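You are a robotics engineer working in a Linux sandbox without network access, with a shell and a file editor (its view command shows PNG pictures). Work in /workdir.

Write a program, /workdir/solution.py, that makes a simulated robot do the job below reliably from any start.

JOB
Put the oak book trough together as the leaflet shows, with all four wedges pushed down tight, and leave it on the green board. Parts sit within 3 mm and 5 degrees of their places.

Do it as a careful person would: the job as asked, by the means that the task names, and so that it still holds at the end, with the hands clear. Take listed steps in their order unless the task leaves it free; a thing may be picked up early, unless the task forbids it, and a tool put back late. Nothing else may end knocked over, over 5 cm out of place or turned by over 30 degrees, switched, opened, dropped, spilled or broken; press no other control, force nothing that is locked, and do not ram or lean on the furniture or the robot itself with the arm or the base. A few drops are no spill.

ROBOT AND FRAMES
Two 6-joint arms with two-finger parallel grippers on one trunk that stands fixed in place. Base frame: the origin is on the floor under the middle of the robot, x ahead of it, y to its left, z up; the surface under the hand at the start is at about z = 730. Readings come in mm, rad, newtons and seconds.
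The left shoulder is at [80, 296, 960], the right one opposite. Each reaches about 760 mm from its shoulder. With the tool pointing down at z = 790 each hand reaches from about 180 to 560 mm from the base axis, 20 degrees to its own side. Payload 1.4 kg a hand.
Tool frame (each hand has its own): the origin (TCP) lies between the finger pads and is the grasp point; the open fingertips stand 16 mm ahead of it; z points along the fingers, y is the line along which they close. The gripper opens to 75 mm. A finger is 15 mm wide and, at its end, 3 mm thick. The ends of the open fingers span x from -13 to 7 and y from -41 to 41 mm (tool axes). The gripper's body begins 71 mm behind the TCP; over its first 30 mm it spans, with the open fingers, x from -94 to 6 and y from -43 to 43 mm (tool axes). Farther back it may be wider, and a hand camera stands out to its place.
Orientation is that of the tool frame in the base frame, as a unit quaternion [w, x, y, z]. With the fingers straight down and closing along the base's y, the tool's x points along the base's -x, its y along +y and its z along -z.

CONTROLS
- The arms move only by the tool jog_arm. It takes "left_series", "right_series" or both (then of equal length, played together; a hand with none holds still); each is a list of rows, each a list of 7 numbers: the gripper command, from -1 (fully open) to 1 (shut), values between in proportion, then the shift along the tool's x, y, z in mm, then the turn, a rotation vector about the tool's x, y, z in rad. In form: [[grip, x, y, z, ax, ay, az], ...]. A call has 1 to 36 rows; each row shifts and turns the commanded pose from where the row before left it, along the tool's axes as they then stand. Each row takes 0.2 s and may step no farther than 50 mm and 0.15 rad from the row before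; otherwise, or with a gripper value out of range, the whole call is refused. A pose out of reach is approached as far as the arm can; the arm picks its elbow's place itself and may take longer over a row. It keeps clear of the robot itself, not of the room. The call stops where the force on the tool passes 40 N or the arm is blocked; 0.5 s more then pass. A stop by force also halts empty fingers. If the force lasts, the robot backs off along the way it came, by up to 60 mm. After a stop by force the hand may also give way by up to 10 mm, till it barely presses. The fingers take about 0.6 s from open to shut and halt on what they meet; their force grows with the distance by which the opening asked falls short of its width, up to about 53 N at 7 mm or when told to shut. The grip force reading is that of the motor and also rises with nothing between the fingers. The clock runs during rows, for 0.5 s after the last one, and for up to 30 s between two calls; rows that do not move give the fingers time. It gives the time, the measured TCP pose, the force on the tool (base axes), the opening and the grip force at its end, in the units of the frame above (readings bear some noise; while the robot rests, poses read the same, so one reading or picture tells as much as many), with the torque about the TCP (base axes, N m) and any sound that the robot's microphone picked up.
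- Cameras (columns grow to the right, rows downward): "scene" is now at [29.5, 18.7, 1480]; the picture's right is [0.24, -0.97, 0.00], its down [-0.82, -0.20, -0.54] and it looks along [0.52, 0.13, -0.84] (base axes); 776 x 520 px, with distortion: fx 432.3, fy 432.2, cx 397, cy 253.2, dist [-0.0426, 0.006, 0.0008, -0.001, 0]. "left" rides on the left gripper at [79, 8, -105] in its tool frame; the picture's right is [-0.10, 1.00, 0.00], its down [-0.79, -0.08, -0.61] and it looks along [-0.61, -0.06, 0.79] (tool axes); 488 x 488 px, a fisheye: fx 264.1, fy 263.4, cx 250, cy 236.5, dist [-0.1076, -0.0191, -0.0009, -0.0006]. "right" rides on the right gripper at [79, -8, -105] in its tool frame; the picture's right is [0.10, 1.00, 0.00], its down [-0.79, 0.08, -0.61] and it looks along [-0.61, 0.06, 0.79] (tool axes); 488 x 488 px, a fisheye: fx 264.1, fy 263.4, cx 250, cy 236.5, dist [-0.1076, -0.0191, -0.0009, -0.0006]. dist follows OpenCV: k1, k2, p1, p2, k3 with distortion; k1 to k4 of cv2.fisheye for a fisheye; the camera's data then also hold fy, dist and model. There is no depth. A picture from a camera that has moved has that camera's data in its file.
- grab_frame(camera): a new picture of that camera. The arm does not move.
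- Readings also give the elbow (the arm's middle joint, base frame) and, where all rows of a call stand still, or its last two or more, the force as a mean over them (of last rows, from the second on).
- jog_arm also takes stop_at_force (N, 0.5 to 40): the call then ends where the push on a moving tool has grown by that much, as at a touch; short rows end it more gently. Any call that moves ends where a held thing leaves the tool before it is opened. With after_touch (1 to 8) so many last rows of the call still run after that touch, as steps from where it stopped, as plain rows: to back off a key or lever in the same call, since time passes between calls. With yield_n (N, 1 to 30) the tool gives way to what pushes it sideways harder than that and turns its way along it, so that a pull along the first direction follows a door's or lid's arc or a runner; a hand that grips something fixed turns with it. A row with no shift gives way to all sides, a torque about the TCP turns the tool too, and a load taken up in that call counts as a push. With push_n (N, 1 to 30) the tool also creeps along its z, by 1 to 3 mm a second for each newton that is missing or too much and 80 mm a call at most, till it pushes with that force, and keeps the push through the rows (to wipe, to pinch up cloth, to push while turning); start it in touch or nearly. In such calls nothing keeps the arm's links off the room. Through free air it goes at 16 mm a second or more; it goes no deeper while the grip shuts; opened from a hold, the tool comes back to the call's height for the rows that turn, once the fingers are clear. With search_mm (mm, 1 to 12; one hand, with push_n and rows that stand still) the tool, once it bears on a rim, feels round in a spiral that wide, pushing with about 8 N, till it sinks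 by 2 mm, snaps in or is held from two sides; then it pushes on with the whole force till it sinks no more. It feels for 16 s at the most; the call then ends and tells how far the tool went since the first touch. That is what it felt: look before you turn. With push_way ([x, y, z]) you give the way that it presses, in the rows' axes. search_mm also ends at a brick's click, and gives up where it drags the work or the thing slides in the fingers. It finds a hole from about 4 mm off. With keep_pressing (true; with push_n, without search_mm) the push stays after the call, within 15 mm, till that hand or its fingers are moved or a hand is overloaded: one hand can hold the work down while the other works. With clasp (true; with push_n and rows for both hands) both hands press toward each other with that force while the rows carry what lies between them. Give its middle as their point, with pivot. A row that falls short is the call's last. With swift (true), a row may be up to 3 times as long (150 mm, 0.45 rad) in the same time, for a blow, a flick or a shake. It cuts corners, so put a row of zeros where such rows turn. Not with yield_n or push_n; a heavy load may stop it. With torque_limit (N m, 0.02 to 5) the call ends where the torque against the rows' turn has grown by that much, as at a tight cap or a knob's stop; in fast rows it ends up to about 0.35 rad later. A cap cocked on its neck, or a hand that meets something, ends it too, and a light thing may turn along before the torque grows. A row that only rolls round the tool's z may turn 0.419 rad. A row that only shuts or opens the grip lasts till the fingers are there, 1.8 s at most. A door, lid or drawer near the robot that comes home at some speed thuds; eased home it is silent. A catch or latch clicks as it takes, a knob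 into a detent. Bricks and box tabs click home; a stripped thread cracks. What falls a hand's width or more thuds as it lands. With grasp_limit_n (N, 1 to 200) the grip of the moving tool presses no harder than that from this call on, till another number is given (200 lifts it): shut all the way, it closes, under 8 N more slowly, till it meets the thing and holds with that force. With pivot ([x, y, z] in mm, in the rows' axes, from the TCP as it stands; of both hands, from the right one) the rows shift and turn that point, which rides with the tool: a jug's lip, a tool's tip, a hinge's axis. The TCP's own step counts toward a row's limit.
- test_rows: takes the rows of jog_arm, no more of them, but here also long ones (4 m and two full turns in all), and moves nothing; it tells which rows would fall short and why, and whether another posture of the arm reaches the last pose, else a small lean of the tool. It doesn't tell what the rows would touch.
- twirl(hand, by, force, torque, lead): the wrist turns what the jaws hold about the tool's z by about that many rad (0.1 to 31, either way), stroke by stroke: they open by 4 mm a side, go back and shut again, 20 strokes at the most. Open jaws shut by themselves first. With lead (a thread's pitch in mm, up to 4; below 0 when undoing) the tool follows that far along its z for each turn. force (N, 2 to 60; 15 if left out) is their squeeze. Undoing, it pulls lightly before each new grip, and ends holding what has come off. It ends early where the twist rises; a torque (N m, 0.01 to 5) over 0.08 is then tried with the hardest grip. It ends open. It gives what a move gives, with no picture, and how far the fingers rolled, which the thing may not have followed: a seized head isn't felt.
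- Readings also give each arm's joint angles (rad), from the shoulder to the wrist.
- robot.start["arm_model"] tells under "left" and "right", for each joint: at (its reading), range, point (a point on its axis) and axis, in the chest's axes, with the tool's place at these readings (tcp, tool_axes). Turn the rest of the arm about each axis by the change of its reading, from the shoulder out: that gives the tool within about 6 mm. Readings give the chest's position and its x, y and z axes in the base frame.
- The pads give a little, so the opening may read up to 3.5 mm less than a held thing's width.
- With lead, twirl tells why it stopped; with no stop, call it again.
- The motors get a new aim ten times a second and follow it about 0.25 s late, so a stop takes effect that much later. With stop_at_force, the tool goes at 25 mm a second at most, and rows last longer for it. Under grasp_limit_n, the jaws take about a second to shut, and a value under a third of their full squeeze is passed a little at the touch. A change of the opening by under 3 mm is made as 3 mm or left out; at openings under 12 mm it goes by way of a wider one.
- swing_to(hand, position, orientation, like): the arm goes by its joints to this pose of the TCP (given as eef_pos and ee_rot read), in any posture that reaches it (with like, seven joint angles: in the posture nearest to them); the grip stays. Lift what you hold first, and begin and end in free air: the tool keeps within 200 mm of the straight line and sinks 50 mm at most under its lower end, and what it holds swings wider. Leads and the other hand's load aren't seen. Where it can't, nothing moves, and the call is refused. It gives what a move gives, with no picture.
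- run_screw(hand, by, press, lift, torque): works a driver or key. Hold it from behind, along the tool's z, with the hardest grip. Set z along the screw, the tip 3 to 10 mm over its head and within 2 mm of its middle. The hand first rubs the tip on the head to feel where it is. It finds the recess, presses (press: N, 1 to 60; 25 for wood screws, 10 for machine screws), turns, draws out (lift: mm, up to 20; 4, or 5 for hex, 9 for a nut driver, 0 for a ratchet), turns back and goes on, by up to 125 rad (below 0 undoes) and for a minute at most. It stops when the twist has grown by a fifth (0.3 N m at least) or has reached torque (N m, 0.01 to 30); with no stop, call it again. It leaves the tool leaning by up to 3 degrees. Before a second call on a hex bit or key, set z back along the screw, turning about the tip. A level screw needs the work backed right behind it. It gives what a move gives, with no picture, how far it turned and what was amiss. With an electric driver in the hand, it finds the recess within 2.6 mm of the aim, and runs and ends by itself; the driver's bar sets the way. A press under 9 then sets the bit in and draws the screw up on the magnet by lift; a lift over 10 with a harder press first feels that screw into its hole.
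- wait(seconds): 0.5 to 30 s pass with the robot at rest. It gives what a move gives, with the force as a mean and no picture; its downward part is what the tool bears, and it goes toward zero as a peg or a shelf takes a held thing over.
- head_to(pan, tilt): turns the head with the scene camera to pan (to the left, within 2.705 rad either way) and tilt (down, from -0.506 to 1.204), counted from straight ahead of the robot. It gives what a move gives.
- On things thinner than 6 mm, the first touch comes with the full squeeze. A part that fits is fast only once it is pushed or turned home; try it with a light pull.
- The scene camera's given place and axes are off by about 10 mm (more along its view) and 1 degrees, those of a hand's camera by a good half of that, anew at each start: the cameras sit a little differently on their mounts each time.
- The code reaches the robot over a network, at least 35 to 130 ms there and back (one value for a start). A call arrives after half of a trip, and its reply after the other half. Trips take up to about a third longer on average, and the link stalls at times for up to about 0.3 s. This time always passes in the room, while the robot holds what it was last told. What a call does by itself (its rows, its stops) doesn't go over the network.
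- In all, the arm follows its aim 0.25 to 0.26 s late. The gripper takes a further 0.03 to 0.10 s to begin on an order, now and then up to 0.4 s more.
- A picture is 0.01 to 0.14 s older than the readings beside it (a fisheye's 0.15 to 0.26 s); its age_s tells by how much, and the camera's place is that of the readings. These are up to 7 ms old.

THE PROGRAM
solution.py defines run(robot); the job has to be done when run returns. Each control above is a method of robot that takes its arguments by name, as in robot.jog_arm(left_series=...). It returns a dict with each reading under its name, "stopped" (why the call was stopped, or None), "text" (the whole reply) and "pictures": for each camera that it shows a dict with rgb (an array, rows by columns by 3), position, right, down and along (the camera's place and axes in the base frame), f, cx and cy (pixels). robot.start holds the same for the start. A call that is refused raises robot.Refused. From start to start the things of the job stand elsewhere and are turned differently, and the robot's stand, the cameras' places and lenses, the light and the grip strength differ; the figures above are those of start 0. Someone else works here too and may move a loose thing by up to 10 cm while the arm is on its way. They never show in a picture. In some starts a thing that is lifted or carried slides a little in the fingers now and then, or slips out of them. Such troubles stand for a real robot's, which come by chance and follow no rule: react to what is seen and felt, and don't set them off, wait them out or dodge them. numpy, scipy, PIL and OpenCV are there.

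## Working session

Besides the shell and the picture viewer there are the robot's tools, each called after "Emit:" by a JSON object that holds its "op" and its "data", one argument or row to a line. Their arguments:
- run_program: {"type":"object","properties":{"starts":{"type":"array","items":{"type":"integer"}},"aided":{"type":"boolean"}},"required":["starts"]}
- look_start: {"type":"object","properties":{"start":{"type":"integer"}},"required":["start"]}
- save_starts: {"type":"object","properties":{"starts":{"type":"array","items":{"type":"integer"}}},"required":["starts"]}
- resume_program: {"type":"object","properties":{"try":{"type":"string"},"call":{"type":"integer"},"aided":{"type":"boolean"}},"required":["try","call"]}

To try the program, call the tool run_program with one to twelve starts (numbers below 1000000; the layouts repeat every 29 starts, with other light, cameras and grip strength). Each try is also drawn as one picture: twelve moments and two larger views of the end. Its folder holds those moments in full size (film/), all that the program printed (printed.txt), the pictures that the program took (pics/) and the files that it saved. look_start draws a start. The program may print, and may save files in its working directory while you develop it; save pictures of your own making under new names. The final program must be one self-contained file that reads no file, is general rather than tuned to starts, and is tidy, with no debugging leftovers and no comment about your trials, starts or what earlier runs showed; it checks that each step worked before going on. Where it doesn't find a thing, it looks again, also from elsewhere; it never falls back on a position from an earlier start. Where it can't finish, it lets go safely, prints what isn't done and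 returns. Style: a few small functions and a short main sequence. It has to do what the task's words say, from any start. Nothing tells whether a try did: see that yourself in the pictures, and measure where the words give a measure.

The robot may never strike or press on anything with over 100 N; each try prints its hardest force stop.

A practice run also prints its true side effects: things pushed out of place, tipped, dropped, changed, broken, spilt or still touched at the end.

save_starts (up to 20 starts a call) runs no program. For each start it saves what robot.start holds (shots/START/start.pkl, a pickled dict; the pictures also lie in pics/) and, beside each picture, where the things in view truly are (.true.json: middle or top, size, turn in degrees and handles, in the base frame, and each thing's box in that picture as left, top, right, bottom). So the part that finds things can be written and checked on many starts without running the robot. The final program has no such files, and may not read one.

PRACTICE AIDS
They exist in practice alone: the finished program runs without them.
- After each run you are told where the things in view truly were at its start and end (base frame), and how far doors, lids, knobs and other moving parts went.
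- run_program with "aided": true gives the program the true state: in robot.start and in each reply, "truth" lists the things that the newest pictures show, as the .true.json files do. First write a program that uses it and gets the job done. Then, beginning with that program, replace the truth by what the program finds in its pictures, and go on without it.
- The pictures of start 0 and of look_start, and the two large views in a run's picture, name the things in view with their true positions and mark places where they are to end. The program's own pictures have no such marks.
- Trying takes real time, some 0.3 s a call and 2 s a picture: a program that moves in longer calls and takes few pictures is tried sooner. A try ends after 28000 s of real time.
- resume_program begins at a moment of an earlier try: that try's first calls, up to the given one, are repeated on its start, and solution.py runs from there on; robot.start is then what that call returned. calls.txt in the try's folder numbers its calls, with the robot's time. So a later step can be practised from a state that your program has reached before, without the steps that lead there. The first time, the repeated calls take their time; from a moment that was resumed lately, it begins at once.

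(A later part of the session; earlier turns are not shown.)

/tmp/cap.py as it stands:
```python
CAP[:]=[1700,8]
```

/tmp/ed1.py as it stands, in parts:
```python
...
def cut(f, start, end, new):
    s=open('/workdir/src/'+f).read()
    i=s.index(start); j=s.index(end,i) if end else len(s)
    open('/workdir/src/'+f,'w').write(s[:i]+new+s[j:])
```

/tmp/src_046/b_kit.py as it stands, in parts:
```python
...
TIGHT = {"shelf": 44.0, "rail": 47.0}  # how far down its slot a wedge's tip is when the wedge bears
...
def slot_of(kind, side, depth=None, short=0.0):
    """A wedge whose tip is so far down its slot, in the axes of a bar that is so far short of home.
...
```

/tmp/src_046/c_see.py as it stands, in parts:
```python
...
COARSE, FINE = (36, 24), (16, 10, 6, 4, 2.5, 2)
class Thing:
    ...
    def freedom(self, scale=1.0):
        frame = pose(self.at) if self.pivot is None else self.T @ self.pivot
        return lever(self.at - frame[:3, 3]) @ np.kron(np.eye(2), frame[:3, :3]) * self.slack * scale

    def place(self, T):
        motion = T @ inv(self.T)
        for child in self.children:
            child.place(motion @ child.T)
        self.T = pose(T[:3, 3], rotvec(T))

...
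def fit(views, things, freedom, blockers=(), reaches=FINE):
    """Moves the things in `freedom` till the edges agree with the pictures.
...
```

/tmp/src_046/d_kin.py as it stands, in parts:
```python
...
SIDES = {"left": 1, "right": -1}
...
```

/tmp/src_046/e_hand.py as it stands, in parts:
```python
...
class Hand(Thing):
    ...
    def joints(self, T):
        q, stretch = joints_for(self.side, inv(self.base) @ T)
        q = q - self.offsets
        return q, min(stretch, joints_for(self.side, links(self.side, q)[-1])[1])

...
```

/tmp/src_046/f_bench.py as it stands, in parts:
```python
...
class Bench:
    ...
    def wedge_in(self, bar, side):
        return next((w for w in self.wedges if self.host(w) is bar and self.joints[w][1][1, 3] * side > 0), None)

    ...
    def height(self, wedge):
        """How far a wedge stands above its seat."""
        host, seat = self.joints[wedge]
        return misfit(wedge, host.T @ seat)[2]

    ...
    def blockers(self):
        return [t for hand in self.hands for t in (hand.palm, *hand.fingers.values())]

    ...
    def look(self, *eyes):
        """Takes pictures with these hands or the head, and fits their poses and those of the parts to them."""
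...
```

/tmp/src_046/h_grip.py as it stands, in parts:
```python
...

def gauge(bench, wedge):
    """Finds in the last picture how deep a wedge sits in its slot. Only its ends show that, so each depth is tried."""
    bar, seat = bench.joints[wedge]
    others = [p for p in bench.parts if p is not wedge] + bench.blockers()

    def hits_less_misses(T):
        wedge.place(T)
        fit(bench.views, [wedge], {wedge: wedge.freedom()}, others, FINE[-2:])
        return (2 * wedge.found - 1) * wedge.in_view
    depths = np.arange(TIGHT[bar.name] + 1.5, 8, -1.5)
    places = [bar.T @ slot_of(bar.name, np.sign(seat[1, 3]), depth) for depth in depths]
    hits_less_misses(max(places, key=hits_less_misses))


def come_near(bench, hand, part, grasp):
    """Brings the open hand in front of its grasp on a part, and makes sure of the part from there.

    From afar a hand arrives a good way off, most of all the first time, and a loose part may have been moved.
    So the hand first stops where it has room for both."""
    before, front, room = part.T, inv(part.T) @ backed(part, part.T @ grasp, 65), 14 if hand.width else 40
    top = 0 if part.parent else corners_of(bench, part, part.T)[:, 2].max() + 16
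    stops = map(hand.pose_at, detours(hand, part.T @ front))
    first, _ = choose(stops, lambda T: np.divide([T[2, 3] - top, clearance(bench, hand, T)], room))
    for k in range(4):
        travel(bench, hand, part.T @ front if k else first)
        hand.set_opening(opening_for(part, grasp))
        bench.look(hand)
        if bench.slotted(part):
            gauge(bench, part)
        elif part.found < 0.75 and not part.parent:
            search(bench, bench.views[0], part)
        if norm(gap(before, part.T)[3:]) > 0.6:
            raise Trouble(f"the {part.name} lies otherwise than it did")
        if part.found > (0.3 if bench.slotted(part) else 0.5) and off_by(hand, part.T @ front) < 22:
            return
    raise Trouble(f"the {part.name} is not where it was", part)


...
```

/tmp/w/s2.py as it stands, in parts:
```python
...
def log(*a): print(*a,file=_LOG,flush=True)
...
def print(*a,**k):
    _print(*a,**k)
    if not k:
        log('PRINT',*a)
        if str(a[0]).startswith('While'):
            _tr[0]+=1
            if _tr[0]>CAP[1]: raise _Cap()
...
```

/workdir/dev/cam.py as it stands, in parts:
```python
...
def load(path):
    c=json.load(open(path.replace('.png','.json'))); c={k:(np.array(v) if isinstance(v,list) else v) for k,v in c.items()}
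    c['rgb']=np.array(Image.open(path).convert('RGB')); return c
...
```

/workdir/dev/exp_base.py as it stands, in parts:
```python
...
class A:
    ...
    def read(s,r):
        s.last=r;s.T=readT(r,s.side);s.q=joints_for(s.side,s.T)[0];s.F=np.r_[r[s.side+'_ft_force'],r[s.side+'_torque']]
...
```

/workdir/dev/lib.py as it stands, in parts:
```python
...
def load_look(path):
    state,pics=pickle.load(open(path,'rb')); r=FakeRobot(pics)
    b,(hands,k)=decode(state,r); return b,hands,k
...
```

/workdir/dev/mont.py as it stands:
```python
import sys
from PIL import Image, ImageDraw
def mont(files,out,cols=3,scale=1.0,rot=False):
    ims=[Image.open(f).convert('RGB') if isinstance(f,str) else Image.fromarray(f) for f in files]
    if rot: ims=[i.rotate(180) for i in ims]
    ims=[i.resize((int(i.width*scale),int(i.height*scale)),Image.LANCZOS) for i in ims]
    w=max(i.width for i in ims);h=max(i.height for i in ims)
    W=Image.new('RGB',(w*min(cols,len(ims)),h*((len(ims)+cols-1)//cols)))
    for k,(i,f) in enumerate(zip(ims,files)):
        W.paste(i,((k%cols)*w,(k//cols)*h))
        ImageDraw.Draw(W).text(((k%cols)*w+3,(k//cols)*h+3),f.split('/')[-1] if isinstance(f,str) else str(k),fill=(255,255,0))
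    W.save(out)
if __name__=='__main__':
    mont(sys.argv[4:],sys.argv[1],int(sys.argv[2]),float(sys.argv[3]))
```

View /tmp/a.png

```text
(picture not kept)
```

```bash
cd /workdir; diff -r src /tmp/src_046 && echo "src = 046"; cat > /tmp/g2.py <<'EOF'
import re
exec(open('/workdir/dev/lib.py').read())
def scores(b,w,reaches,scale):
    bar,seat=b.joints[w]; others=[p for p in b.parts if p is not w]+b.blockers(); out=[]; T0=w.T
    for depth in np.arange(TIGHT[bar.name]+1.5,8,-1.5):
        w.place(bar.T@slot_of(bar.name,np.sign(seat[1,3]),depth)); fit(b.views,[w],{w:w.freedom(scale)},others,reaches)
        out.append((b.height(w),(2*w.found-1)*w.in_view))
    w.place(T0); return np.array(out)
res=[]
for d in sorted(glob.glob('/workdir/runs/04[57]_*'))[int(sys.argv[1])::2]:
    L=open(d+'/log.txt').read().split('\n')
    for i,l in enumerate(L):
        if l.startswith('fasten'): side,kind=l.split()[1],l.split()[3]
        if l.startswith('  look'): k=int(l.split()[1])
        if l.startswith('    gauge'):
            b,hands,_=load_look(d+'/k%03d.pkl'%k); w=b.wedge_in(getattr(b,kind),SIDES[side]); h0=b.height(w); b.look(*hands)
            res.append((d[-3:],k,kind,h0,b.height(w),scores(b,w,FINE[-2:],1),scores(b,w,FINE[-3:],2)))
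pickle.dump(res,open('/tmp/g2_%s.pkl'%sys.argv[1],'wb'))
EOF
(OMP_NUM_THREADS=1 python3 /tmp/g2.py 0 &  OMP_NUM_THREADS=1 python3 /tmp/g2.py 1; wait); python3 - <<'EOF'
import pickle,numpy as np
R=sorted(sum((pickle.load(open('/tmp/g2_%d.pkl'%i,'rb')) for i in (0,1)),[]),key=lambda r:r[:2]); print(len(R))
for d,k,kind,h0,h1,a,b in R:
    pick=lambda s,p: s[np.argmax(s[:,1]-p*np.abs(s[:,0]-h1)),0]
    def margin(s):
        i=s[:,1].argmax(); far=np.abs(s[:,0]-s[i,0])>3.2; return s[i,1]-s[far,1].max()
    v=[pick(a,0),pick(a,0.3),pick(a,0.6),pick(b,0),pick(b,0.5)]
    if np.ptp(v)>1.2 or abs(v[0]-h1)>3 or margin(a)<4: print(d,k,kind,'before %.1f look %.1f'%(h0,h1),np.round(v,1),'margin %.0f %.0f'%(margin(a),margin(b)))
EOF
```

```text
src = 046
71
151 157 shelf before -1.4 look -1.3 [-0.  -0.  -0.  -1.3 -1.3] margin 13 9
152 49 shelf before 2.1 look 2.1 [1.5 1.5 1.5 0.  1.5] margin 10 10
152 188 rail before -1.9 look -1.9 [1.5 1.5 1.5 1.2 1.2] margin 13 16
164 155 rail before -1.7 look -1.7 [ 0.   0.   0.  -1.4 -1.4] margin 11 6
165 48 shelf before 6.8 look 6.8 [0.  0.  0.  0.1 0.1] margin 12 12
168 162 shelf before 2.6 look 2.6 [0.  0.  0.  0.1 1.4] margin 8 9
170 49 shelf before 8.1 look 8.1 [4.5 4.5 4.5 4.4 4.4] margin 7 8
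214 177 rail before -2.5 look -2.5 [1.5 1.5 1.5 0.1 0.1] margin 5 4
215 96 rail before 6.5 look 6.5 [6.1 6.1 6.1 7.3 7.3] margin 7 8
217 90 rail before 4.4 look 4.4 [4.5 4.5 4.5 3.2 4.6] margin 6 4
218 147 shelf before -2.5 look -2.5 [ 9.  -1.5 -1.5  0.1  0.1] margin 1 3
218 155 shelf before 5.7 look 5.7 [1.5 6.  6.  1.5 1.5] margin 0 2
220 115 rail before 6.6 look 6.6 [6.  6.  6.  7.5 6.1] margin 7 5
221 94 rail before 3.8 look 3.9 [4.5 4.5 4.5 3.1 3.1] margin 9 9
```

```bash
cd /workdir; cat > /tmp/e63.py <<'EOF'
exec(open('/tmp/ed1.py').read())
cut('h_grip.py','def gauge','def come_near','''def gauge(bench, wedge):
    """Finds in the last picture how deep a wedge sits in its slot. Only its ends show that, so each depth is tried."""
    (bar, seat), before = bench.joints[wedge], bench.height(wedge)
    others = [p for p in bench.parts if p is not wedge] + bench.blockers()

    def agreement(T):
        wedge.place(T)
        fit(bench.views, [wedge], {wedge: wedge.freedom(2)}, others, FINE[-3:])
        return (2 * wedge.found - 1) * wedge.in_view - 0.3 * abs(bench.height(wedge) - before)
    depths = np.arange(TIGHT[bar.name] + 1.5, 8, -1.5)
    places = [bar.T @ slot_of(bar.name, np.sign(seat[1, 3]), depth) for depth in depths]
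    agreement(max(places, key=agreement))


''')
EOF
python3 /tmp/e63.py; python3 dev/build.py /tmp/cap.py; cd /tmp/w && timeout 400 python3 /tmp/t9.py 2>&1 | tail -3; cd /workdir; rm -rf /tmp/src_048; cp -r src /tmp/src_048
```

```text
4.210724115371704
```

Emit:
{"op": "run_program", "data": {
  "starts": [224,225,226,227,228,229,230,231,232,240,243,249],
  "aided": true
}}

```text
start 224: the program ran to its end; ended at 946 s after 771 calls; force stops 0; side effects: none; picture: runs/048_start224/film.png
truly, at the start (base frame, mm): green board top [481.0, 29.0, 740.0], turned -90.0 degrees; trough shelf middle [516.0, 29.0, 749.0], turned -90.0 degrees; trough rail middle [376.0, 30.0, 762.0], turned -90.0 degrees; trough end middle [512.0, 274.0, 808.0], turned -90.0 degrees; dark wedge middle [418.0, -305.0, 777.0], turned -90.0 degrees; dark wedge middle [458.0, -306.0, 777.0], turned -90.0 degrees; trough end middle [509.0, -216.0, 808.0], turned -90.0 degrees; dark wedge middle [498.0, -306.0, 777.0], turned -90.0 degrees; dark wedge middle [538.0, -306.0, 777.0], turned -90.0 degrees; book trough parts board middle [481.0, 29.0, 735.0], turned -90.0 degrees; wedge block middle [478.0, -306.0, 755.0], turned -90.0 degrees; split spindle middle [614.0, -585.0, 812.0], turned -90.0 degrees; turned knob middle [625.0, -662.0, 923.0], turned -90.0 degrees
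truly, at the end (base frame, mm): green board top [481.0, 29.0, 740.0], turned -90.0 degrees; trough shelf middle [359.0, 33.0, 779.0], turned -91.0 degrees; trough rail middle [425.0, 32.0, 845.0], turned -91.0 degrees; trough end middle [382.0, 152.0, 808.0], turned -91.0 degrees; dark wedge middle [361.0, 168.0, 776.0], turned -91.0 degrees; dark wedge middle [427.0, 167.0, 841.0], turned -91.0 degrees; trough end middle [379.0, -86.0, 808.0], turned -91.0 degrees; dark wedge middle [357.0, -101.0, 776.0], turned -91.0 degrees; dark wedge middle [423.0, -102.0, 842.0], turned -91.0 degrees; wedge block middle [475.0, -306.0, 755.0], turned -91.0 degrees; split spindle middle [614.0, -585.0, 812.0], turned -90.0 degrees; turned knob middle [625.0, -662.0, 923.0], turned -90.0 degrees
The trough is together and wedged.

start 225: the program ran to its end; ended at 889 s after 741 calls; force stops 0; side effects: none; picture: runs/048_start225/film.png
truly, at the start (base frame, mm): green board top [492.0, -42.0, 740.0], turned -91.0 degrees; trough shelf middle [527.0, -42.0, 749.0], turned -91.0 degrees; trough rail middle [387.0, -40.0, 762.0], turned -91.0 degrees; trough end middle [525.0, 203.0, 808.0], turned -91.0 degrees; dark wedge middle [427.0, -376.0, 777.0], turned -91.0 degrees; dark wedge middle [467.0, -376.0, 777.0], turned -91.0 degrees; trough end middle [518.0, -287.0, 808.0], turned -91.0 degrees; dark wedge middle [507.0, -377.0, 777.0], turned -91.0 degrees; dark wedge middle [547.0, -377.0, 777.0], turned -91.0 degrees; wedge block middle [487.0, -377.0, 755.0], turned -91.0 degrees; split spindle middle [614.0, -635.0, 812.0], turned -90.0 degrees; turned knob middle [625.0, -712.0, 923.0], turned -90.0 degrees; spindle middle [625.0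, -760.0, 826.0], turned -90.0 degrees; split spindle middle [666.0, -635.0, 812.0], turned 10.0 degrees; spindle block middle [640.0, -635.0, 741.0], turned -90.0 degrees; top rail middle [625.0, -830.0, 896.0], turned -90.0 degrees
truly, at the end (base frame, mm): green board top [492.0, -42.0, 740.0], turned -91.0 degrees; trough shelf middle [387.0, 9.0, 779.0], turned -92.0 degrees; trough rail middle [453.0, 7.0, 845.0], turned -92.0 degrees; trough end middle [412.0, 127.0, 808.0], turned -92.0 degrees; dark wedge middle [391.0, 143.0, 776.0], turned -92.0 degrees; dark wedge middle [457.0, 141.0, 841.0], turned -92.0 degrees; trough end middle [404.0, -111.0, 808.0], turned -92.0 degrees; dark wedge middle [383.0, -125.0, 776.0], turned -92.0 degrees; dark wedge middle [448.0, -128.0, 842.0], turned -92.0 degrees; wedge block middle [484.0, -377.0, 755.0], turned -91.0 degrees; split spindle middle [614.0, -635.0, 812.0], turned -90.0 degrees; turned knob middle [625.0, -712.0, 923.0], turned -90.0 degrees
While putting the rail on: the arm was stopped: stopped in row 4 (right hand): the held thing left the tool; the commanded pose is now the measured one
The trough is together and wedged.

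start 226: the program ran to its end; ended at 1012 s after 839 calls; force stops 0; side effects: none; picture: runs/048_start226/film.png
truly, at the start (base frame, mm): green board top [526.0, 162.0, 740.0], turned -90.0 degrees; trough shelf middle [561.0, 163.0, 749.0], turned -90.0 degrees; trough rail middle [421.0, 162.0, 762.0], turned -90.0 degrees; trough end middle [555.0, 408.0, 808.0], turned -90.0 degrees; dark wedge middle [468.0, -173.0, 777.0], turned -90.0 degrees; dark wedge middle [508.0, -173.0, 777.0], turned -90.0 degrees; trough end middle [558.0, -82.0, 808.0], turned -90.0 degrees; dark wedge middle [548.0, -172.0, 777.0], turned -90.0 degrees; dark wedge middle [588.0, -172.0, 777.0], turned -90.0 degrees; book trough parts board middle [526.0, 162.0, 735.0], turned -90.0 degrees; turned knob middle [675.0, -512.0, 923.0], turned -90.0 degrees; split spindle middle [664.0, -435.0, 812.0], turned -90.0 degrees; wedge block middle [528.0, -173.0, 755.0], turned -90.0 degrees
truly, at the end (base frame, mm): green board top [526.0, 162.0, 740.0], turned -90.0 degrees; trough shelf middle [405.0, 105.0, 779.0], turned -92.0 degrees; trough rail middle [471.0, 103.0, 845.0], turned -92.0 degrees; trough end middle [430.0, 223.0, 808.0], turned -92.0 degrees; dark wedge middle [409.0, 239.0, 775.0], turned -92.0 degrees; dark wedge middle [475.0, 237.0, 842.0], turned -92.0 degrees; trough end middle [423.0, -15.0, 808.0], turned -92.0 degrees; dark wedge middle [401.0, -30.0, 776.0], turned -92.0 degrees; dark wedge middle [467.0, -31.0, 841.0], turned -92.0 degrees; turned knob middle [675.0, -512.0, 923.0], turned -90.0 degrees; split spindle middle [664.0, -435.0, 812.0], turned -90.0 degrees; book trough parts board middle [526.0, 162.0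, 735.0], turned -90.0 degrees; wedge block middle [526.0, -173.0, 755.0], turned -90.0 degrees
The trough is together and wedged.

start 227: the program ran to its end; ended at 966 s after 738 calls; force stops 0; side effects: none; picture: runs/048_start227/film.png
truly, at the start (base frame, mm): green board top [431.0, 126.0, 740.0], turned -88.0 degrees; trough shelf middle [466.0, 127.0, 749.0], turned -88.0 degrees; trough rail middle [326.0, 122.0, 762.0], turned -88.0 degrees; trough end middle [452.0, 372.0, 808.0], turned -88.0 degrees; dark wedge middle [383.0, -211.0, 777.0], turned -88.0 degrees; dark wedge middle [423.0, -210.0, 777.0], turned -88.0 degrees; trough end middle [470.0, -118.0, 808.0], turned -88.0 degrees; dark wedge middle [463.0, -208.0, 777.0], turned -88.0 degrees; book trough parts board middle [431.0, 126.0, 735.0], turned -88.0 degrees; wedge block middle [443.0, -209.0, 755.0], turned -88.0 degrees
truly, at the end (base frame, mm): green board top [431.0, 126.0, 740.0], turned -88.0 degrees; trough shelf middle [349.0, 66.0, 779.0], turned -89.0 degrees; trough rail middle [415.0, 67.0, 845.0], turned -89.0 degrees; trough end middle [369.0, 186.0, 808.0], turned -89.0 degrees; dark wedge middle [347.0, 201.0, 776.0], turned -89.0 degrees; dark wedge middle [413.0, 202.0, 842.0], turned -89.0 degrees; trough end middle [372.0, -52.0, 808.0], turned -89.0 degrees; dark wedge middle [351.0, -68.0, 776.0], turned -89.0 degrees; dark wedge middle [416.0, -67.0, 842.0], turned -89.0 degrees; turned knob middle [575.0, -562.0, 923.0], turned -90.0 degrees; split spindle middle [564.0, -485.0, 812.0], turned -90.0 degrees; wedge block middle [442.0, -213.0, 755.0], turned -88.0 degrees; spindle middle [575.0, -610.0, 826.0], turned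 -90.0 degrees; split spindle middle [616.0, -485.0, 812.0], turned 10.0 degrees; top rail middle [575.0, -680.0, 896.0], turned -90.0 degrees; spindle middle [575.0, -657.0, 826.0], turned -90.0 degrees
The trough is together and wedged.

start 228: the program ran to its end; ended at 862 s after 691 calls; force stops 0; side effects: none; picture: runs/048_start228/film.png
truly, at the start (base frame, mm): green board top [481.0, -55.0, 740.0], turned -90.0 degrees; trough shelf middle [516.0, -55.0, 749.0], turned -90.0 degrees; trough rail middle [376.0, -56.0, 762.0], turned -90.0 degrees; trough end middle [511.0, 190.0, 808.0], turned -90.0 degrees; dark wedge middle [422.0, -391.0, 777.0], turned -90.0 degrees; dark wedge middle [462.0, -390.0, 777.0], turned -90.0 degrees; trough end middle [512.0, -300.0, 808.0], turned -90.0 degrees; dark wedge middle [502.0, -390.0, 777.0], turned -90.0 degrees; dark wedge middle [542.0, -390.0, 777.0], turned -90.0 degrees; book trough parts board middle [481.0, -55.0, 735.0], turned -90.0 degrees; wedge block middle [482.0, -390.0, 755.0], turned -90.0 degrees; turned knob middle [625.0, -662.0, 923.0], turned -90.0 degrees; split spindle middle [614.0, -585.0, 812.0], turned -90.0 degrees; spindle middle [625.0, -710.0, 826.0], turned -90.0 degrees; top rail middle [625.0, -780.0, 896.0], turned -90.0 degrees; spindle middle [625.0, -757.0, 826.0], turned -90.0 degrees
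truly, at the end (base frame, mm): green board top [481.0, -55.0, 740.0], turned -90.0 degrees; trough shelf middle [424.0, 19.0, 779.0], turned -92.0 degrees; trough rail middle [490.0, 16.0, 845.0], turned -92.0 degrees; trough end middle [450.0, 137.0, 808.0], turned -92.0 degrees; dark wedge middle [429.0, 153.0, 775.0], turned -92.0 degrees; dark wedge middle [495.0, 151.0, 841.0], turned -92.0 degrees; trough end middle [440.0, -101.0, 808.0], turned -92.0 degrees; dark wedge middle [418.0, -115.0, 776.0], turned -92.0 degrees; dark wedge middle [484.0, -118.0, 842.0], turned -92.0 degrees; wedge block middle [475.0, -393.0, 755.0], turned -90.0 degrees; split spindle middle [614.0, -585.0, 812.0], turned -90.0 degrees; turned knob middle [625.0, -662.0, 923.0], turned -90.0 degrees; split spindle middle [666.0, -585.0, 812.0], turned 10.0 degrees
The trough is together and wedged.

start 229: the program ran to its end; ended at 1087 s after 888 calls; force stops 0; side effects: none; picture: runs/048_start229/film.png
truly, at the start (base frame, mm): green board top [526.0, 117.0, 740.0], turned -89.0 degrees; trough shelf middle [561.0, 118.0, 749.0], turned -89.0 degrees; trough rail middle [421.0, 115.0, 762.0], turned -89.0 degrees; trough end middle [552.0, 363.0, 808.0], turned -89.0 degrees; dark wedge middle [472.0, -219.0, 777.0], turned -89.0 degrees; dark wedge middle [512.0, -218.0, 777.0], turned -89.0 degrees; trough end middle [560.0, -127.0, 808.0], turned -89.0 degrees; dark wedge middle [552.0, -218.0, 777.0], turned -89.0 degrees; dark wedge middle [592.0, -217.0, 777.0], turned -89.0 degrees; wedge block middle [532.0, -218.0, 755.0], turned -89.0 degrees; split spindle middle [664.0, -485.0, 812.0], turned -90.0 degrees; turned knob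 middle [675.0, -562.0, 923.0], turned -90.0 degrees; spindle middle [675.0, -610.0, 826.0], turned -90.0 degrees
truly, at the end (base frame, mm): green board top [526.0, 117.0, 740.0], turned -89.0 degrees; trough shelf middle [437.0, 81.0, 779.0], turned -89.0 degrees; trough rail middle [503.0, 82.0, 845.0], turned -89.0 degrees; trough end middle [456.0, 201.0, 808.0], turned -89.0 degrees; dark wedge middle [434.0, 216.0, 776.0], turned -89.0 degrees; dark wedge middle [500.0, 217.0, 842.0], turned -89.0 degrees; trough end middle [460.0, -37.0, 808.0], turned -89.0 degrees; dark wedge middle [439.0, -53.0, 776.0], turned -89.0 degrees; dark wedge middle [505.0, -52.0, 841.0], turned -89.0 degrees; turned knob middle [675.0, -562.0, 923.0], turned -90.0 degrees; wedge block middle [530.0, -218.0, 755.0], turned -89.0 degrees; split spindle middle [664.0, -485.0, 812.0], turned -90.0 degrees; spindle middle [675.0, -610.0, 826.0], turned -90.0 degrees
While putting the shelf on: the right hand cannot reach its place
While putting the shelf on: the right hand cannot reach its place
While putting the shelf on: the shelf has moved
The trough is together and wedged.

start 230: the program ran to its end; ended at 827 s after 644 calls; force stops 0; side effects: none; picture: runs/048_start230/film.png
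truly, at the start (base frame, mm): green board top [392.0, 64.0, 740.0], turned -90.0 degrees; trough shelf middle [427.0, 64.0, 749.0], turned -90.0 degrees; trough rail middle [287.0, 64.0, 762.0], turned -90.0 degrees; trough end middle [422.0, 309.0, 808.0], turned -90.0 degrees; dark wedge middle [333.0, -271.0, 777.0], turned -90.0 degrees; dark wedge middle [373.0, -271.0, 777.0], turned -90.0 degrees; trough end middle [422.0, -181.0, 808.0], turned -90.0 degrees; dark wedge middle [413.0, -271.0, 777.0], turned -90.0 degrees; dark wedge middle [453.0, -271.0, 777.0], turned -90.0 degrees; wedge block middle [393.0, -271.0, 755.0], turned -90.0 degrees; book trough parts board middle [392.0, 64.0, 735.0], turned -90.0 degrees; book trough leaflet middle [720.0, 77.0, 863.0], turned -83.0 degrees; split spindle middle [514.0, -535.0, 812.0], turned -90.0 degrees; split spindle middle [566.0, -535.0, 812.0], turned 10.0 degrees; spindle block middle [540.0, -535.0, 741.0], turned -90.0 degrees
truly, at the end (base frame, mm): trough shelf middle [372.0, 103.0, 779.0], turned -81.0 degrees; trough rail middle [437.0, 114.0, 845.0], turned -81.0 degrees; trough end middle [373.0, 224.0, 808.0], turned -81.0 degrees; dark wedge middle [350.0, 236.0, 776.0], turned -81.0 degrees; dark wedge middle [415.0, 246.0, 842.0], turned -81.0 degrees; trough end middle [412.0, -11.0, 808.0], turned -81.0 degrees; dark wedge middle [393.0, -30.0, 776.0], turned -81.0 degrees; dark wedge middle [459.0, -19.0, 841.0], turned -81.0 degrees; turned knob middle [525.0, -612.0, 923.0], turned -90.0 degrees; split spindle middle [514.0, -535.0, 812.0], turned -90.0 degrees; wedge block middle [397.0, -257.0, 755.0], turned -98.0 degrees; split spindle middle [566.0, -535.0, 812.0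], turned 10.0 degrees; spindle middle [525.0, -660.0, 826.0], turned -90.0 degrees; spindle block middle [540.0, -535.0, 741.0], turned -90.0 degrees; top rail middle [525.0, -730.0, 896.0], turned -90.0 degrees; spindle middle [525.0, -707.0, 826.0], turned -90.0 degrees
The trough is together and wedged.

start 231: the program ran to its end; ended at 902 s after 727 calls; force stops 0; side effects: none; picture: runs/048_start231/film.png
truly, at the start (base frame, mm): green board top [435.0, 4.0, 740.0], turned -89.0 degrees; trough shelf middle [470.0, 4.0, 749.0], turned -89.0 degrees; trough rail middle [330.0, 3.0, 762.0], turned -89.0 degrees; trough end middle [463.0, 249.0, 808.0], turned -89.0 degrees; dark wedge middle [379.0, -332.0, 777.0], turned -89.0 degrees; dark wedge middle [419.0, -331.0, 777.0], turned -89.0 degrees; trough end middle [468.0, -241.0, 808.0], turned -89.0 degrees; dark wedge middle [459.0, -331.0, 777.0], turned -89.0 degrees; dark wedge middle [499.0, -331.0, 777.0], turned -89.0 degrees; book trough parts board middle [435.0, 4.0, 735.0], turned -89.0 degrees; wedge block middle [439.0, -331.0, 755.0], turned -89.0 degrees; book trough leaflet middle [740.0, 32.0, 863.0], turned -95.0 degrees
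truly, at the end (base frame, mm): green board top [435.0, 4.0, 740.0], turned -89.0 degrees; trough shelf middle [361.0, 79.0, 779.0], turned -81.0 degrees; trough rail middle [426.0, 90.0, 845.0], turned -81.0 degrees; trough end middle [362.0, 200.0, 808.0], turned -81.0 degrees; dark wedge middle [339.0, 212.0, 776.0], turned -81.0 degrees; dark wedge middle [404.0, 223.0, 841.0], turned -81.0 degrees; trough end middle [401.0, -35.0, 808.0], turned -81.0 degrees; dark wedge middle [382.0, -53.0, 776.0], turned -81.0 degrees; dark wedge middle [448.0, -43.0, 841.0], turned -81.0 degrees; wedge block middle [436.0, -333.0, 755.0], turned -90.0 degrees; split spindle middle [564.0, -585.0, 812.0], turned -90.0 degrees; turned knob middle [575.0, -662.0, 923.0], turned -90.0 degrees; split spindle middle [616.0, -585.0, 812.0], turned 10.0 degrees; spindle block middle [590.0, -585.0, 741.0], turned -90.0 degrees; spindle middle [575.0, -710.0, 826.0], turned -90.0 degrees
The trough is together and wedged.

start 232: the program ran to its end; ended at 841 s after 672 calls; force stops 0; side effects: none; picture: runs/048_start232/film.png
truly, at the start (base frame, mm): green board top [432.0, 170.0, 740.0], turned -88.0 degrees; trough shelf middle [467.0, 171.0, 749.0], turned -88.0 degrees; trough rail middle [327.0, 166.0, 762.0], turned -88.0 degrees; trough end middle [453.0, 416.0, 808.0], turned -88.0 degrees; dark wedge middle [384.0, -167.0, 777.0], turned -88.0 degrees; dark wedge middle [424.0, -166.0, 777.0], turned -88.0 degrees; trough end middle [470.0, -74.0, 808.0], turned -88.0 degrees; dark wedge middle [464.0, -164.0, 777.0], turned -88.0 degrees; dark wedge middle [504.0, -163.0, 777.0], turned -88.0 degrees; turned knob middle [575.0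, -512.0, 923.0], turned -90.0 degrees; book trough parts board middle [432.0, 170.0, 735.0], turned -88.0 degrees; split spindle middle [564.0, -435.0, 812.0], turned -90.0 degrees; spindle middle [575.0, -560.0, 826.0], turned -90.0 degrees; top rail middle [575.0, -630.0, 896.0], turned -90.0 degrees; spindle middle [575.0, -607.0, 826.0], turned -90.0 degrees; split spindle middle [616.0, -435.0, 812.0], turned 10.0 degrees
truly, at the end (base frame, mm): green board top [432.0, 170.0, 740.0], turned -88.0 degrees; trough shelf middle [374.0, 92.0, 779.0], turned -89.0 degrees; trough rail middle [440.0, 93.0, 845.0], turned -89.0 degrees; trough end middle [393.0, 211.0, 808.0], turned -89.0 degrees; dark wedge middle [372.0, 226.0, 776.0], turned -89.0 degrees; dark wedge middle [438.0, 227.0, 842.0], turned -89.0 degrees; trough end middle [397.0, -27.0, 808.0], turned -89.0 degrees; dark wedge middle [376.0, -43.0, 776.0], turned -89.0 degrees; dark wedge middle [442.0, -41.0, 842.0], turned -89.0 degrees; turned knob middle [575.0, -512.0, 923.0], turned -90.0 degrees; split spindle middle [564.0, -435.0, 812.0], turned -90.0 degrees; spindle middle [575.0, -560.0, 826.0], turned -90.0 degrees; top rail middle [575.0, -630.0, 896.0], turned -90.0 degrees; split spindle middle [616.0, -435.0, 812.0], turned 10.0 degrees; spindle middle [575.0, -607.0, 826.0], turned -90.0 degrees; wedge block middle [429.0, -172.0, 755.0], turned -88.0 degrees
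The trough is together and wedged.

start 240: the program ran to its end; ended at 1094 s after 893 calls; force stops 0; side effects: none; picture: runs/048_start240/film.png
truly, at the start (base frame, mm): green board top [532.0, 78.0, 740.0], turned -90.0 degrees; trough shelf middle [567.0, 78.0, 749.0], turned -90.0 degrees; trough rail middle [427.0, 79.0, 762.0], turned -90.0 degrees; trough end middle [563.0, 323.0, 808.0], turned -90.0 degrees; dark wedge middle [470.0, -257.0, 777.0], turned -90.0 degrees; dark wedge middle [510.0, -257.0, 777.0], turned -90.0 degrees; trough end middle [561.0, -167.0, 808.0], turned -90.0 degrees; dark wedge middle [550.0, -257.0, 777.0], turned -90.0 degrees; dark wedge middle [590.0, -257.0, 777.0], turned -90.0 degrees; turned knob middle [675.0, -562.0, 923.0], turned -90.0 degrees; split spindle middle [664.0, -485.0, 812.0], turned -90.0 degrees; spindle middle [675.0, -610.0, 826.0], turned -90.0 degrees; top rail middle [675.0, -680.0, 896.0], turned -90.0 degrees; wedge block middle [530.0, -257.0, 755.0], turned -90.0 degrees; spindle middle [675.0, -657.0, 826.0], turned -90.0 degrees; spindle middle [675.0, -704.0, 826.0], turned -90.0 degrees
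truly, at the end (base frame, mm): green board top [532.0, 78.0, 740.0], turned -90.0 degrees; trough shelf middle [407.0, 44.0, 779.0], turned -93.0 degrees; trough rail middle [473.0, 40.0, 845.0], turned -93.0 degrees; trough end middle [435.0, 162.0, 808.0], turned -93.0 degrees; dark wedge middle [414.0, 178.0, 775.0], turned -93.0 degrees; dark wedge middle [480.0, 175.0, 841.0], turned -93.0 degrees; trough end middle [422.0, -76.0, 808.0], turned -93.0 degrees; dark wedge middle [400.0, -90.0, 776.0], turned -93.0 degrees; dark wedge middle [466.0, -94.0, 842.0], turned -93.0 degrees; wedge block middle [515.0, -239.0, 755.0], turned -103.0 degrees; turned knob middle [675.0, -562.0, 923.0], turned -90.0 degrees; split spindle middle [664.0, -485.0, 812.0], turned -90.0 degrees
While putting the shelf on: the shelf has moved
While putting the shelf on: the arm was stopped: stopped in row 6 (right hand): the held thing left the tool; the commanded pose is now the measured one
While putting the shelf on: the arm was stopped: stopped in row 6 (right hand): the held thing left the tool; the commanded pose is now the measured one
While wedging the shelf on the left: the arm was stopped: stopped in row 6 (right hand): the held thing left the tool; the commanded pose is now the measured one
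While putting the wedge block back: the arm was stopped: stopped in row 6 (right hand): the held thing left the tool; the commanded pose is now the measured one
The trough is together and wedged.

start 243: the program ran to its end; ended at 965 s after 800 calls; force stops 0; side effects: none; picture: runs/048_start243/film.png
truly, at the start (base frame, mm): green board top [530.0, 100.0, 740.0], turned -90.0 degrees; trough shelf middle [565.0, 100.0, 749.0], turned -90.0 degrees; trough rail middle [425.0, 100.0, 762.0], turned -90.0 degrees; trough end middle [560.0, 345.0, 808.0], turned -90.0 degrees; dark wedge middle [470.0, -235.0, 777.0], turned -90.0 degrees; dark wedge middle [510.0, -235.0, 777.0], turned -90.0 degrees; trough end middle [560.0, -145.0, 808.0], turned -90.0 degrees; dark wedge middle [550.0, -235.0, 777.0], turned -90.0 degrees; dark wedge middle [590.0, -235.0, 777.0], turned -90.0 degrees; book trough parts board middle [530.0, 100.0, 735.0], turned -90.0 degrees; wedge block middle [530.0, -235.0, 755.0], turned -90.0 degrees; turned knob middle [675.0, -562.0, 923.0], turned -90.0 degrees; split spindle middle [664.0, -485.0, 812.0], turned -90.0 degrees
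truly, at the end (base frame, mm): green board top [530.0, 100.0, 740.0], turned -90.0 degrees; trough shelf middle [401.0, 64.0, 779.0], turned -94.0 degrees; trough rail middle [467.0, 59.0, 845.0], turned -94.0 degrees; trough end middle [430.0, 181.0, 808.0], turned -94.0 degrees; dark wedge middle [410.0, 198.0, 776.0], turned -94.0 degrees; dark wedge middle [476.0, 193.0, 842.0], turned -94.0 degrees; trough end middle [414.0, -57.0, 808.0], turned -94.0 degrees; dark wedge middle [391.0, -70.0, 776.0], turned -94.0 degrees; dark wedge middle [457.0, -75.0, 841.0], turned -94.0 degrees; wedge block middle [524.0, -235.0, 755.0], turned -90.0 degrees; turned knob middle [675.0, -562.0, 923.0], turned -90.0 degrees; split spindle middle [664.0, -485.0, 812.0], turned -90.0 degrees
The trough is together and wedged.

start 249: the program ran to its end; ended at 922 s after 751 calls; force stops 0; side effects: none; picture: runs/048_start249/film.png
truly, at the start (base frame, mm): green board top [527.0, 101.0, 740.0], turned -89.0 degrees; trough shelf middle [562.0, 102.0, 749.0], turned -89.0 degrees; trough rail middle [422.0, 100.0, 762.0], turned -89.0 degrees; trough end middle [554.0, 347.0, 808.0], turned -89.0 degrees; dark wedge middle [471.0, -234.0, 777.0], turned -89.0 degrees; dark wedge middle [511.0, -234.0, 777.0], turned -89.0 degrees; trough end middle [560.0, -143.0, 808.0], turned -89.0 degrees; dark wedge middle [551.0, -233.0, 777.0], turned -89.0 degrees; dark wedge middle [591.0, -233.0, 777.0], turned -89.0 degrees; book trough parts board middle [527.0, 101.0, 735.0], turned -89.0 degrees; turned knob middle [675.0, -612.0, 923.0], turned -90.0 degrees; split spindle middle [664.0, -535.0, 812.0], turned -90.0 degrees; spindle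 middle [675.0, -660.0, 826.0], turned -90.0 degrees; wedge block middle [531.0, -234.0, 755.0], turned -89.0 degrees; top rail middle [675.0, -730.0, 896.0], turned -90.0 degrees; split spindle middle [716.0, -535.0, 812.0], turned 10.0 degrees
truly, at the end (base frame, mm): green board top [527.0, 101.0, 740.0], turned -89.0 degrees; trough shelf middle [409.0, 63.0, 779.0], turned -90.0 degrees; trough rail middle [475.0, 62.0, 845.0], turned -90.0 degrees; trough end middle [430.0, 182.0, 808.0], turned -90.0 degrees; dark wedge middle [409.0, 197.0, 776.0], turned -90.0 degrees; dark wedge middle [475.0, 197.0, 841.0], turned -90.0 degrees; trough end middle [430.0, -56.0, 808.0], turned -90.0 degrees; dark wedge middle [409.0, -72.0, 776.0], turned -90.0 degrees; dark wedge middle [475.0, -72.0, 842.0], turned -90.0 degrees; wedge block middle [524.0, -234.0, 755.0], turned -89.0 degrees; split spindle middle [664.0, -535.0, 812.0], turned -90.0 degrees; turned knob middle [675.0, -612.0, 923.0], turned -90.0 degrees
While putting the shelf on: the shelf has moved
The trough is together and wedged.
```

```bash
cd /workdir/runs; awk '/PRINT While/{n++} n<3' 048_start229/log.txt | grep -v "^  look\|found True\|^search" | cut -c1-130 | head -60; grep "trough shelf" 048_start229/truth.txt | head -8 | cut -c1-80
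```

```text
park left hand
park right hand
join shelf
  choose best_grasp [   0.    -50.      9.   -104.09  104.09   37.89] -0.91 (0.0s)
  choose best_grasp [  0.     0.     9.   104.09 104.09 -37.89] 1.00 (0.0s)
  choose best_grasp [   0.    -50.      9.   -102.15  102.15   40.24] -0.69 (0.0s)
relocate left hand shelf
take left hand shelf
  choose come_near [544.93 115.7  823.   102.36 105.42 -37.26] 1.00 (0.0s)
  choose best_grasp [   0.    -50.      9.   -104.09  104.09   37.89] -0.93 (0.0s)
  choose best_grasp [   0.    -50.      9.   -104.09  104.09   37.89] -0.77 (0.0s)
  choose best_grasp [   0.    -50.      9.   -104.09  104.09   37.89] -1.21 (0.0s)
  choose best_grasp [   0.    -50.      9.   -104.09  104.09   37.89] -0.34 (0.0s)
  choose best_grasp [   0.    -50.      9.   -104.09  104.09   37.89] -1.05 (0.0s)
  choose best_grasp [   0.    -50.      9.   -104.09  104.09   37.89] -0.51 (0.0s)
  choose best_grasp [   0.    -50.      9.   -104.09  104.09   37.89] -1.49 (0.0s)
  choose best_grasp [   0.    -50.      9.   -104.09  104.09   37.89] -0.95 (0.0s)
  choose best_grasp [   0.    -50.      9.   -104.09  104.09   37.89] -1.66 (0.0s)
  choose best_grasp [   0.    -50.      9.   -104.09  104.09   37.89] -0.62 (0.0s)
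  choose best_grasp [   0.    -25.      9.   -104.09  104.09   37.89] -0.41 (0.0s)
  choose best_grasp [   0.    -50.      9.   -104.09  104.09   37.89] -1.94 (0.0s)
  choose best_grasp [   0.    -50.      9.   -104.09  104.09   37.89] -1.41 (0.0s)
  choose best_grasp [   0.    -50.      9.   -104.09  104.09   37.89] 0.07 (0.0s)
  choose best_grasp [   0.    -50.      9.   -104.09  104.09   37.89] -0.20 (0.0s)
  choose best_grasp [   0.    -50.      9.   -104.09  104.09   37.89] -1.35 (0.0s)
  choose best_grasp [   0.    -25.      9.   -104.09  104.09   37.89] 0.00 (0.0s)
  choose best_grasp [   0.    -50.      9.   -104.09  104.09   37.89] -2.13 (0.0s)
  choose best_grasp [   0.    -25.      9.   -104.09  104.09   37.89] -0.57 (0.0s)
  choose best_grasp [   0.    -50.      9.   -104.09  104.09   37.89] 0.16 (0.0s)
  choose best_grasp [   0.    -50.      9.   -104.09  104.09   37.89] -1.79 (0.0s)
  choose best_grasp [   0.    -25.      9.   -104.09  104.09   37.89] -1.01 (0.0s)
  choose best_grasp [   0.    -50.      9.   -104.09  104.09   37.89] -0.92 (0.0s)
  choose best_grasp [   0.    -50.      9.   -104.09  104.09   37.89] -2.41 (0.0s)
  choose best_grasp [   0.    -25.      9.   -104.09  104.09   37.89] -0.14 (0.0s)
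  choose best_grasp [   0.    -50.      9.   -104.09  104.09   37.89] -1.88 (0.0s)
  choose best_grasp [   0.    -50.      9.   -104.09  104.09   37.89] -0.24 (0.0s)
  choose best_grasp [   0.    -50.      9.   -104.09  104.09   37.89] -2.25 (0.0s)
  choose best_grasp [   0.    -25.      9.   -104.09  104.09   37.89] -1.47 (0.0s)
  choose best_grasp [   0.    -50.      9.   -104.09  104.09   37.89] 0.47 (0.0s)
  choose best_grasp [   0.    -50.      9.   -104.09  104.09   37.89] -0.51 (0.0s)
  choose best_grasp [   0.    -25.      9.   -104.09  104.09   37.89] 0.03 (0.0s)
  choose best_grasp [   0.    -50.      9.   -104.09  104.09   37.89] 0.19 (0.0s)
  choose best_grasp [   0.    -25.      9.   -104.09  104.09   37.89] 0.40 (0.0s)
  choose best_grasp [   0.    -50.      9.   -104.09  104.09   37.89] 0.55 (0.0s)
  choose best_grasp [   0.    -50.      9.   -104.09  104.09   37.89] -0.13 (0.0s)
  choose best_grasp [   0.    -25.      9.   -104.09  104.09   37.89] -0.04 (0.0s)
  choose best_grasp [   0.    -50.      9.   -104.09  104.09   37.89] -1.68 (0.0s)
  choose best_grasp [   0.    -50.      9.   -104.09  104.09   37.89] -2.12 (0.0s)
  choose best_grasp [   0.    -25.      9.   -111.63  111.63   27.83] -1.14 (0.0s)
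  choose best_grasp [   0.    -50.      9.   -104.09  104.09   37.89] -1.45 (0.0s)
  choose best_grasp [   0.    -50.      9.   -104.09  104.09   37.89] -1.25 (0.0s)
  choose best_grasp [   0.    -25.      9.   -111.63  111.63   27.83] -0.96 (0.0s)
  choose best_grasp [   0.    -50.      9.   -104.09  104.09   37.89] -0.11 (0.0s)
  choose best_grasp [   0.    -50.      9.   -104.09  104.09   37.89] 0.26 (0.0s)
  choose best_grasp [   0.    -25.      9.   -104.09  104.09   37.89] 0.03 (0.0s)
  choose best_grasp [   0.    -25.      9.   -104.09  104.09   37.89] 0.35 (0.0s)
  choose best_grasp [   0.    -50.      9.   -104.09  104.09   37.89] 0.85 (0.0s)
  choose relocate [480.22 113.22 749.     0.     0.     1.71] 0.96 (0.5s)
put_down left hand
lift left hand 8
0 9.1 trough shelf [561. 118. 749.] [328.0, 58.0, 18.0] -89.0
3 40.1 trough shelf [561. 118. 750.] [328.0, 58.0, 18.0] -89.0
4 42.6 trough shelf [494. 119. 751.] [328.0, 58.0, 18.0] -89.0
5 46.0 trough shelf [496. 117. 750.] [328.0, 58.0, 18.0] -89.0
6 50.7 trough shelf [496. 117. 749.] [328.0, 58.0, 18.0] -89.0
13 114.9 trough shelf [568. 100. 749.] [328.0, 58.0, 18.0] -91.0
17 147.6 trough shelf [568. 100. 754.] [328.0, 58.0, 18.0] -91.0
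18 150.3 trough shelf [512. 117. 756.] [328.0, 58.0, 18.0] -101.0
```

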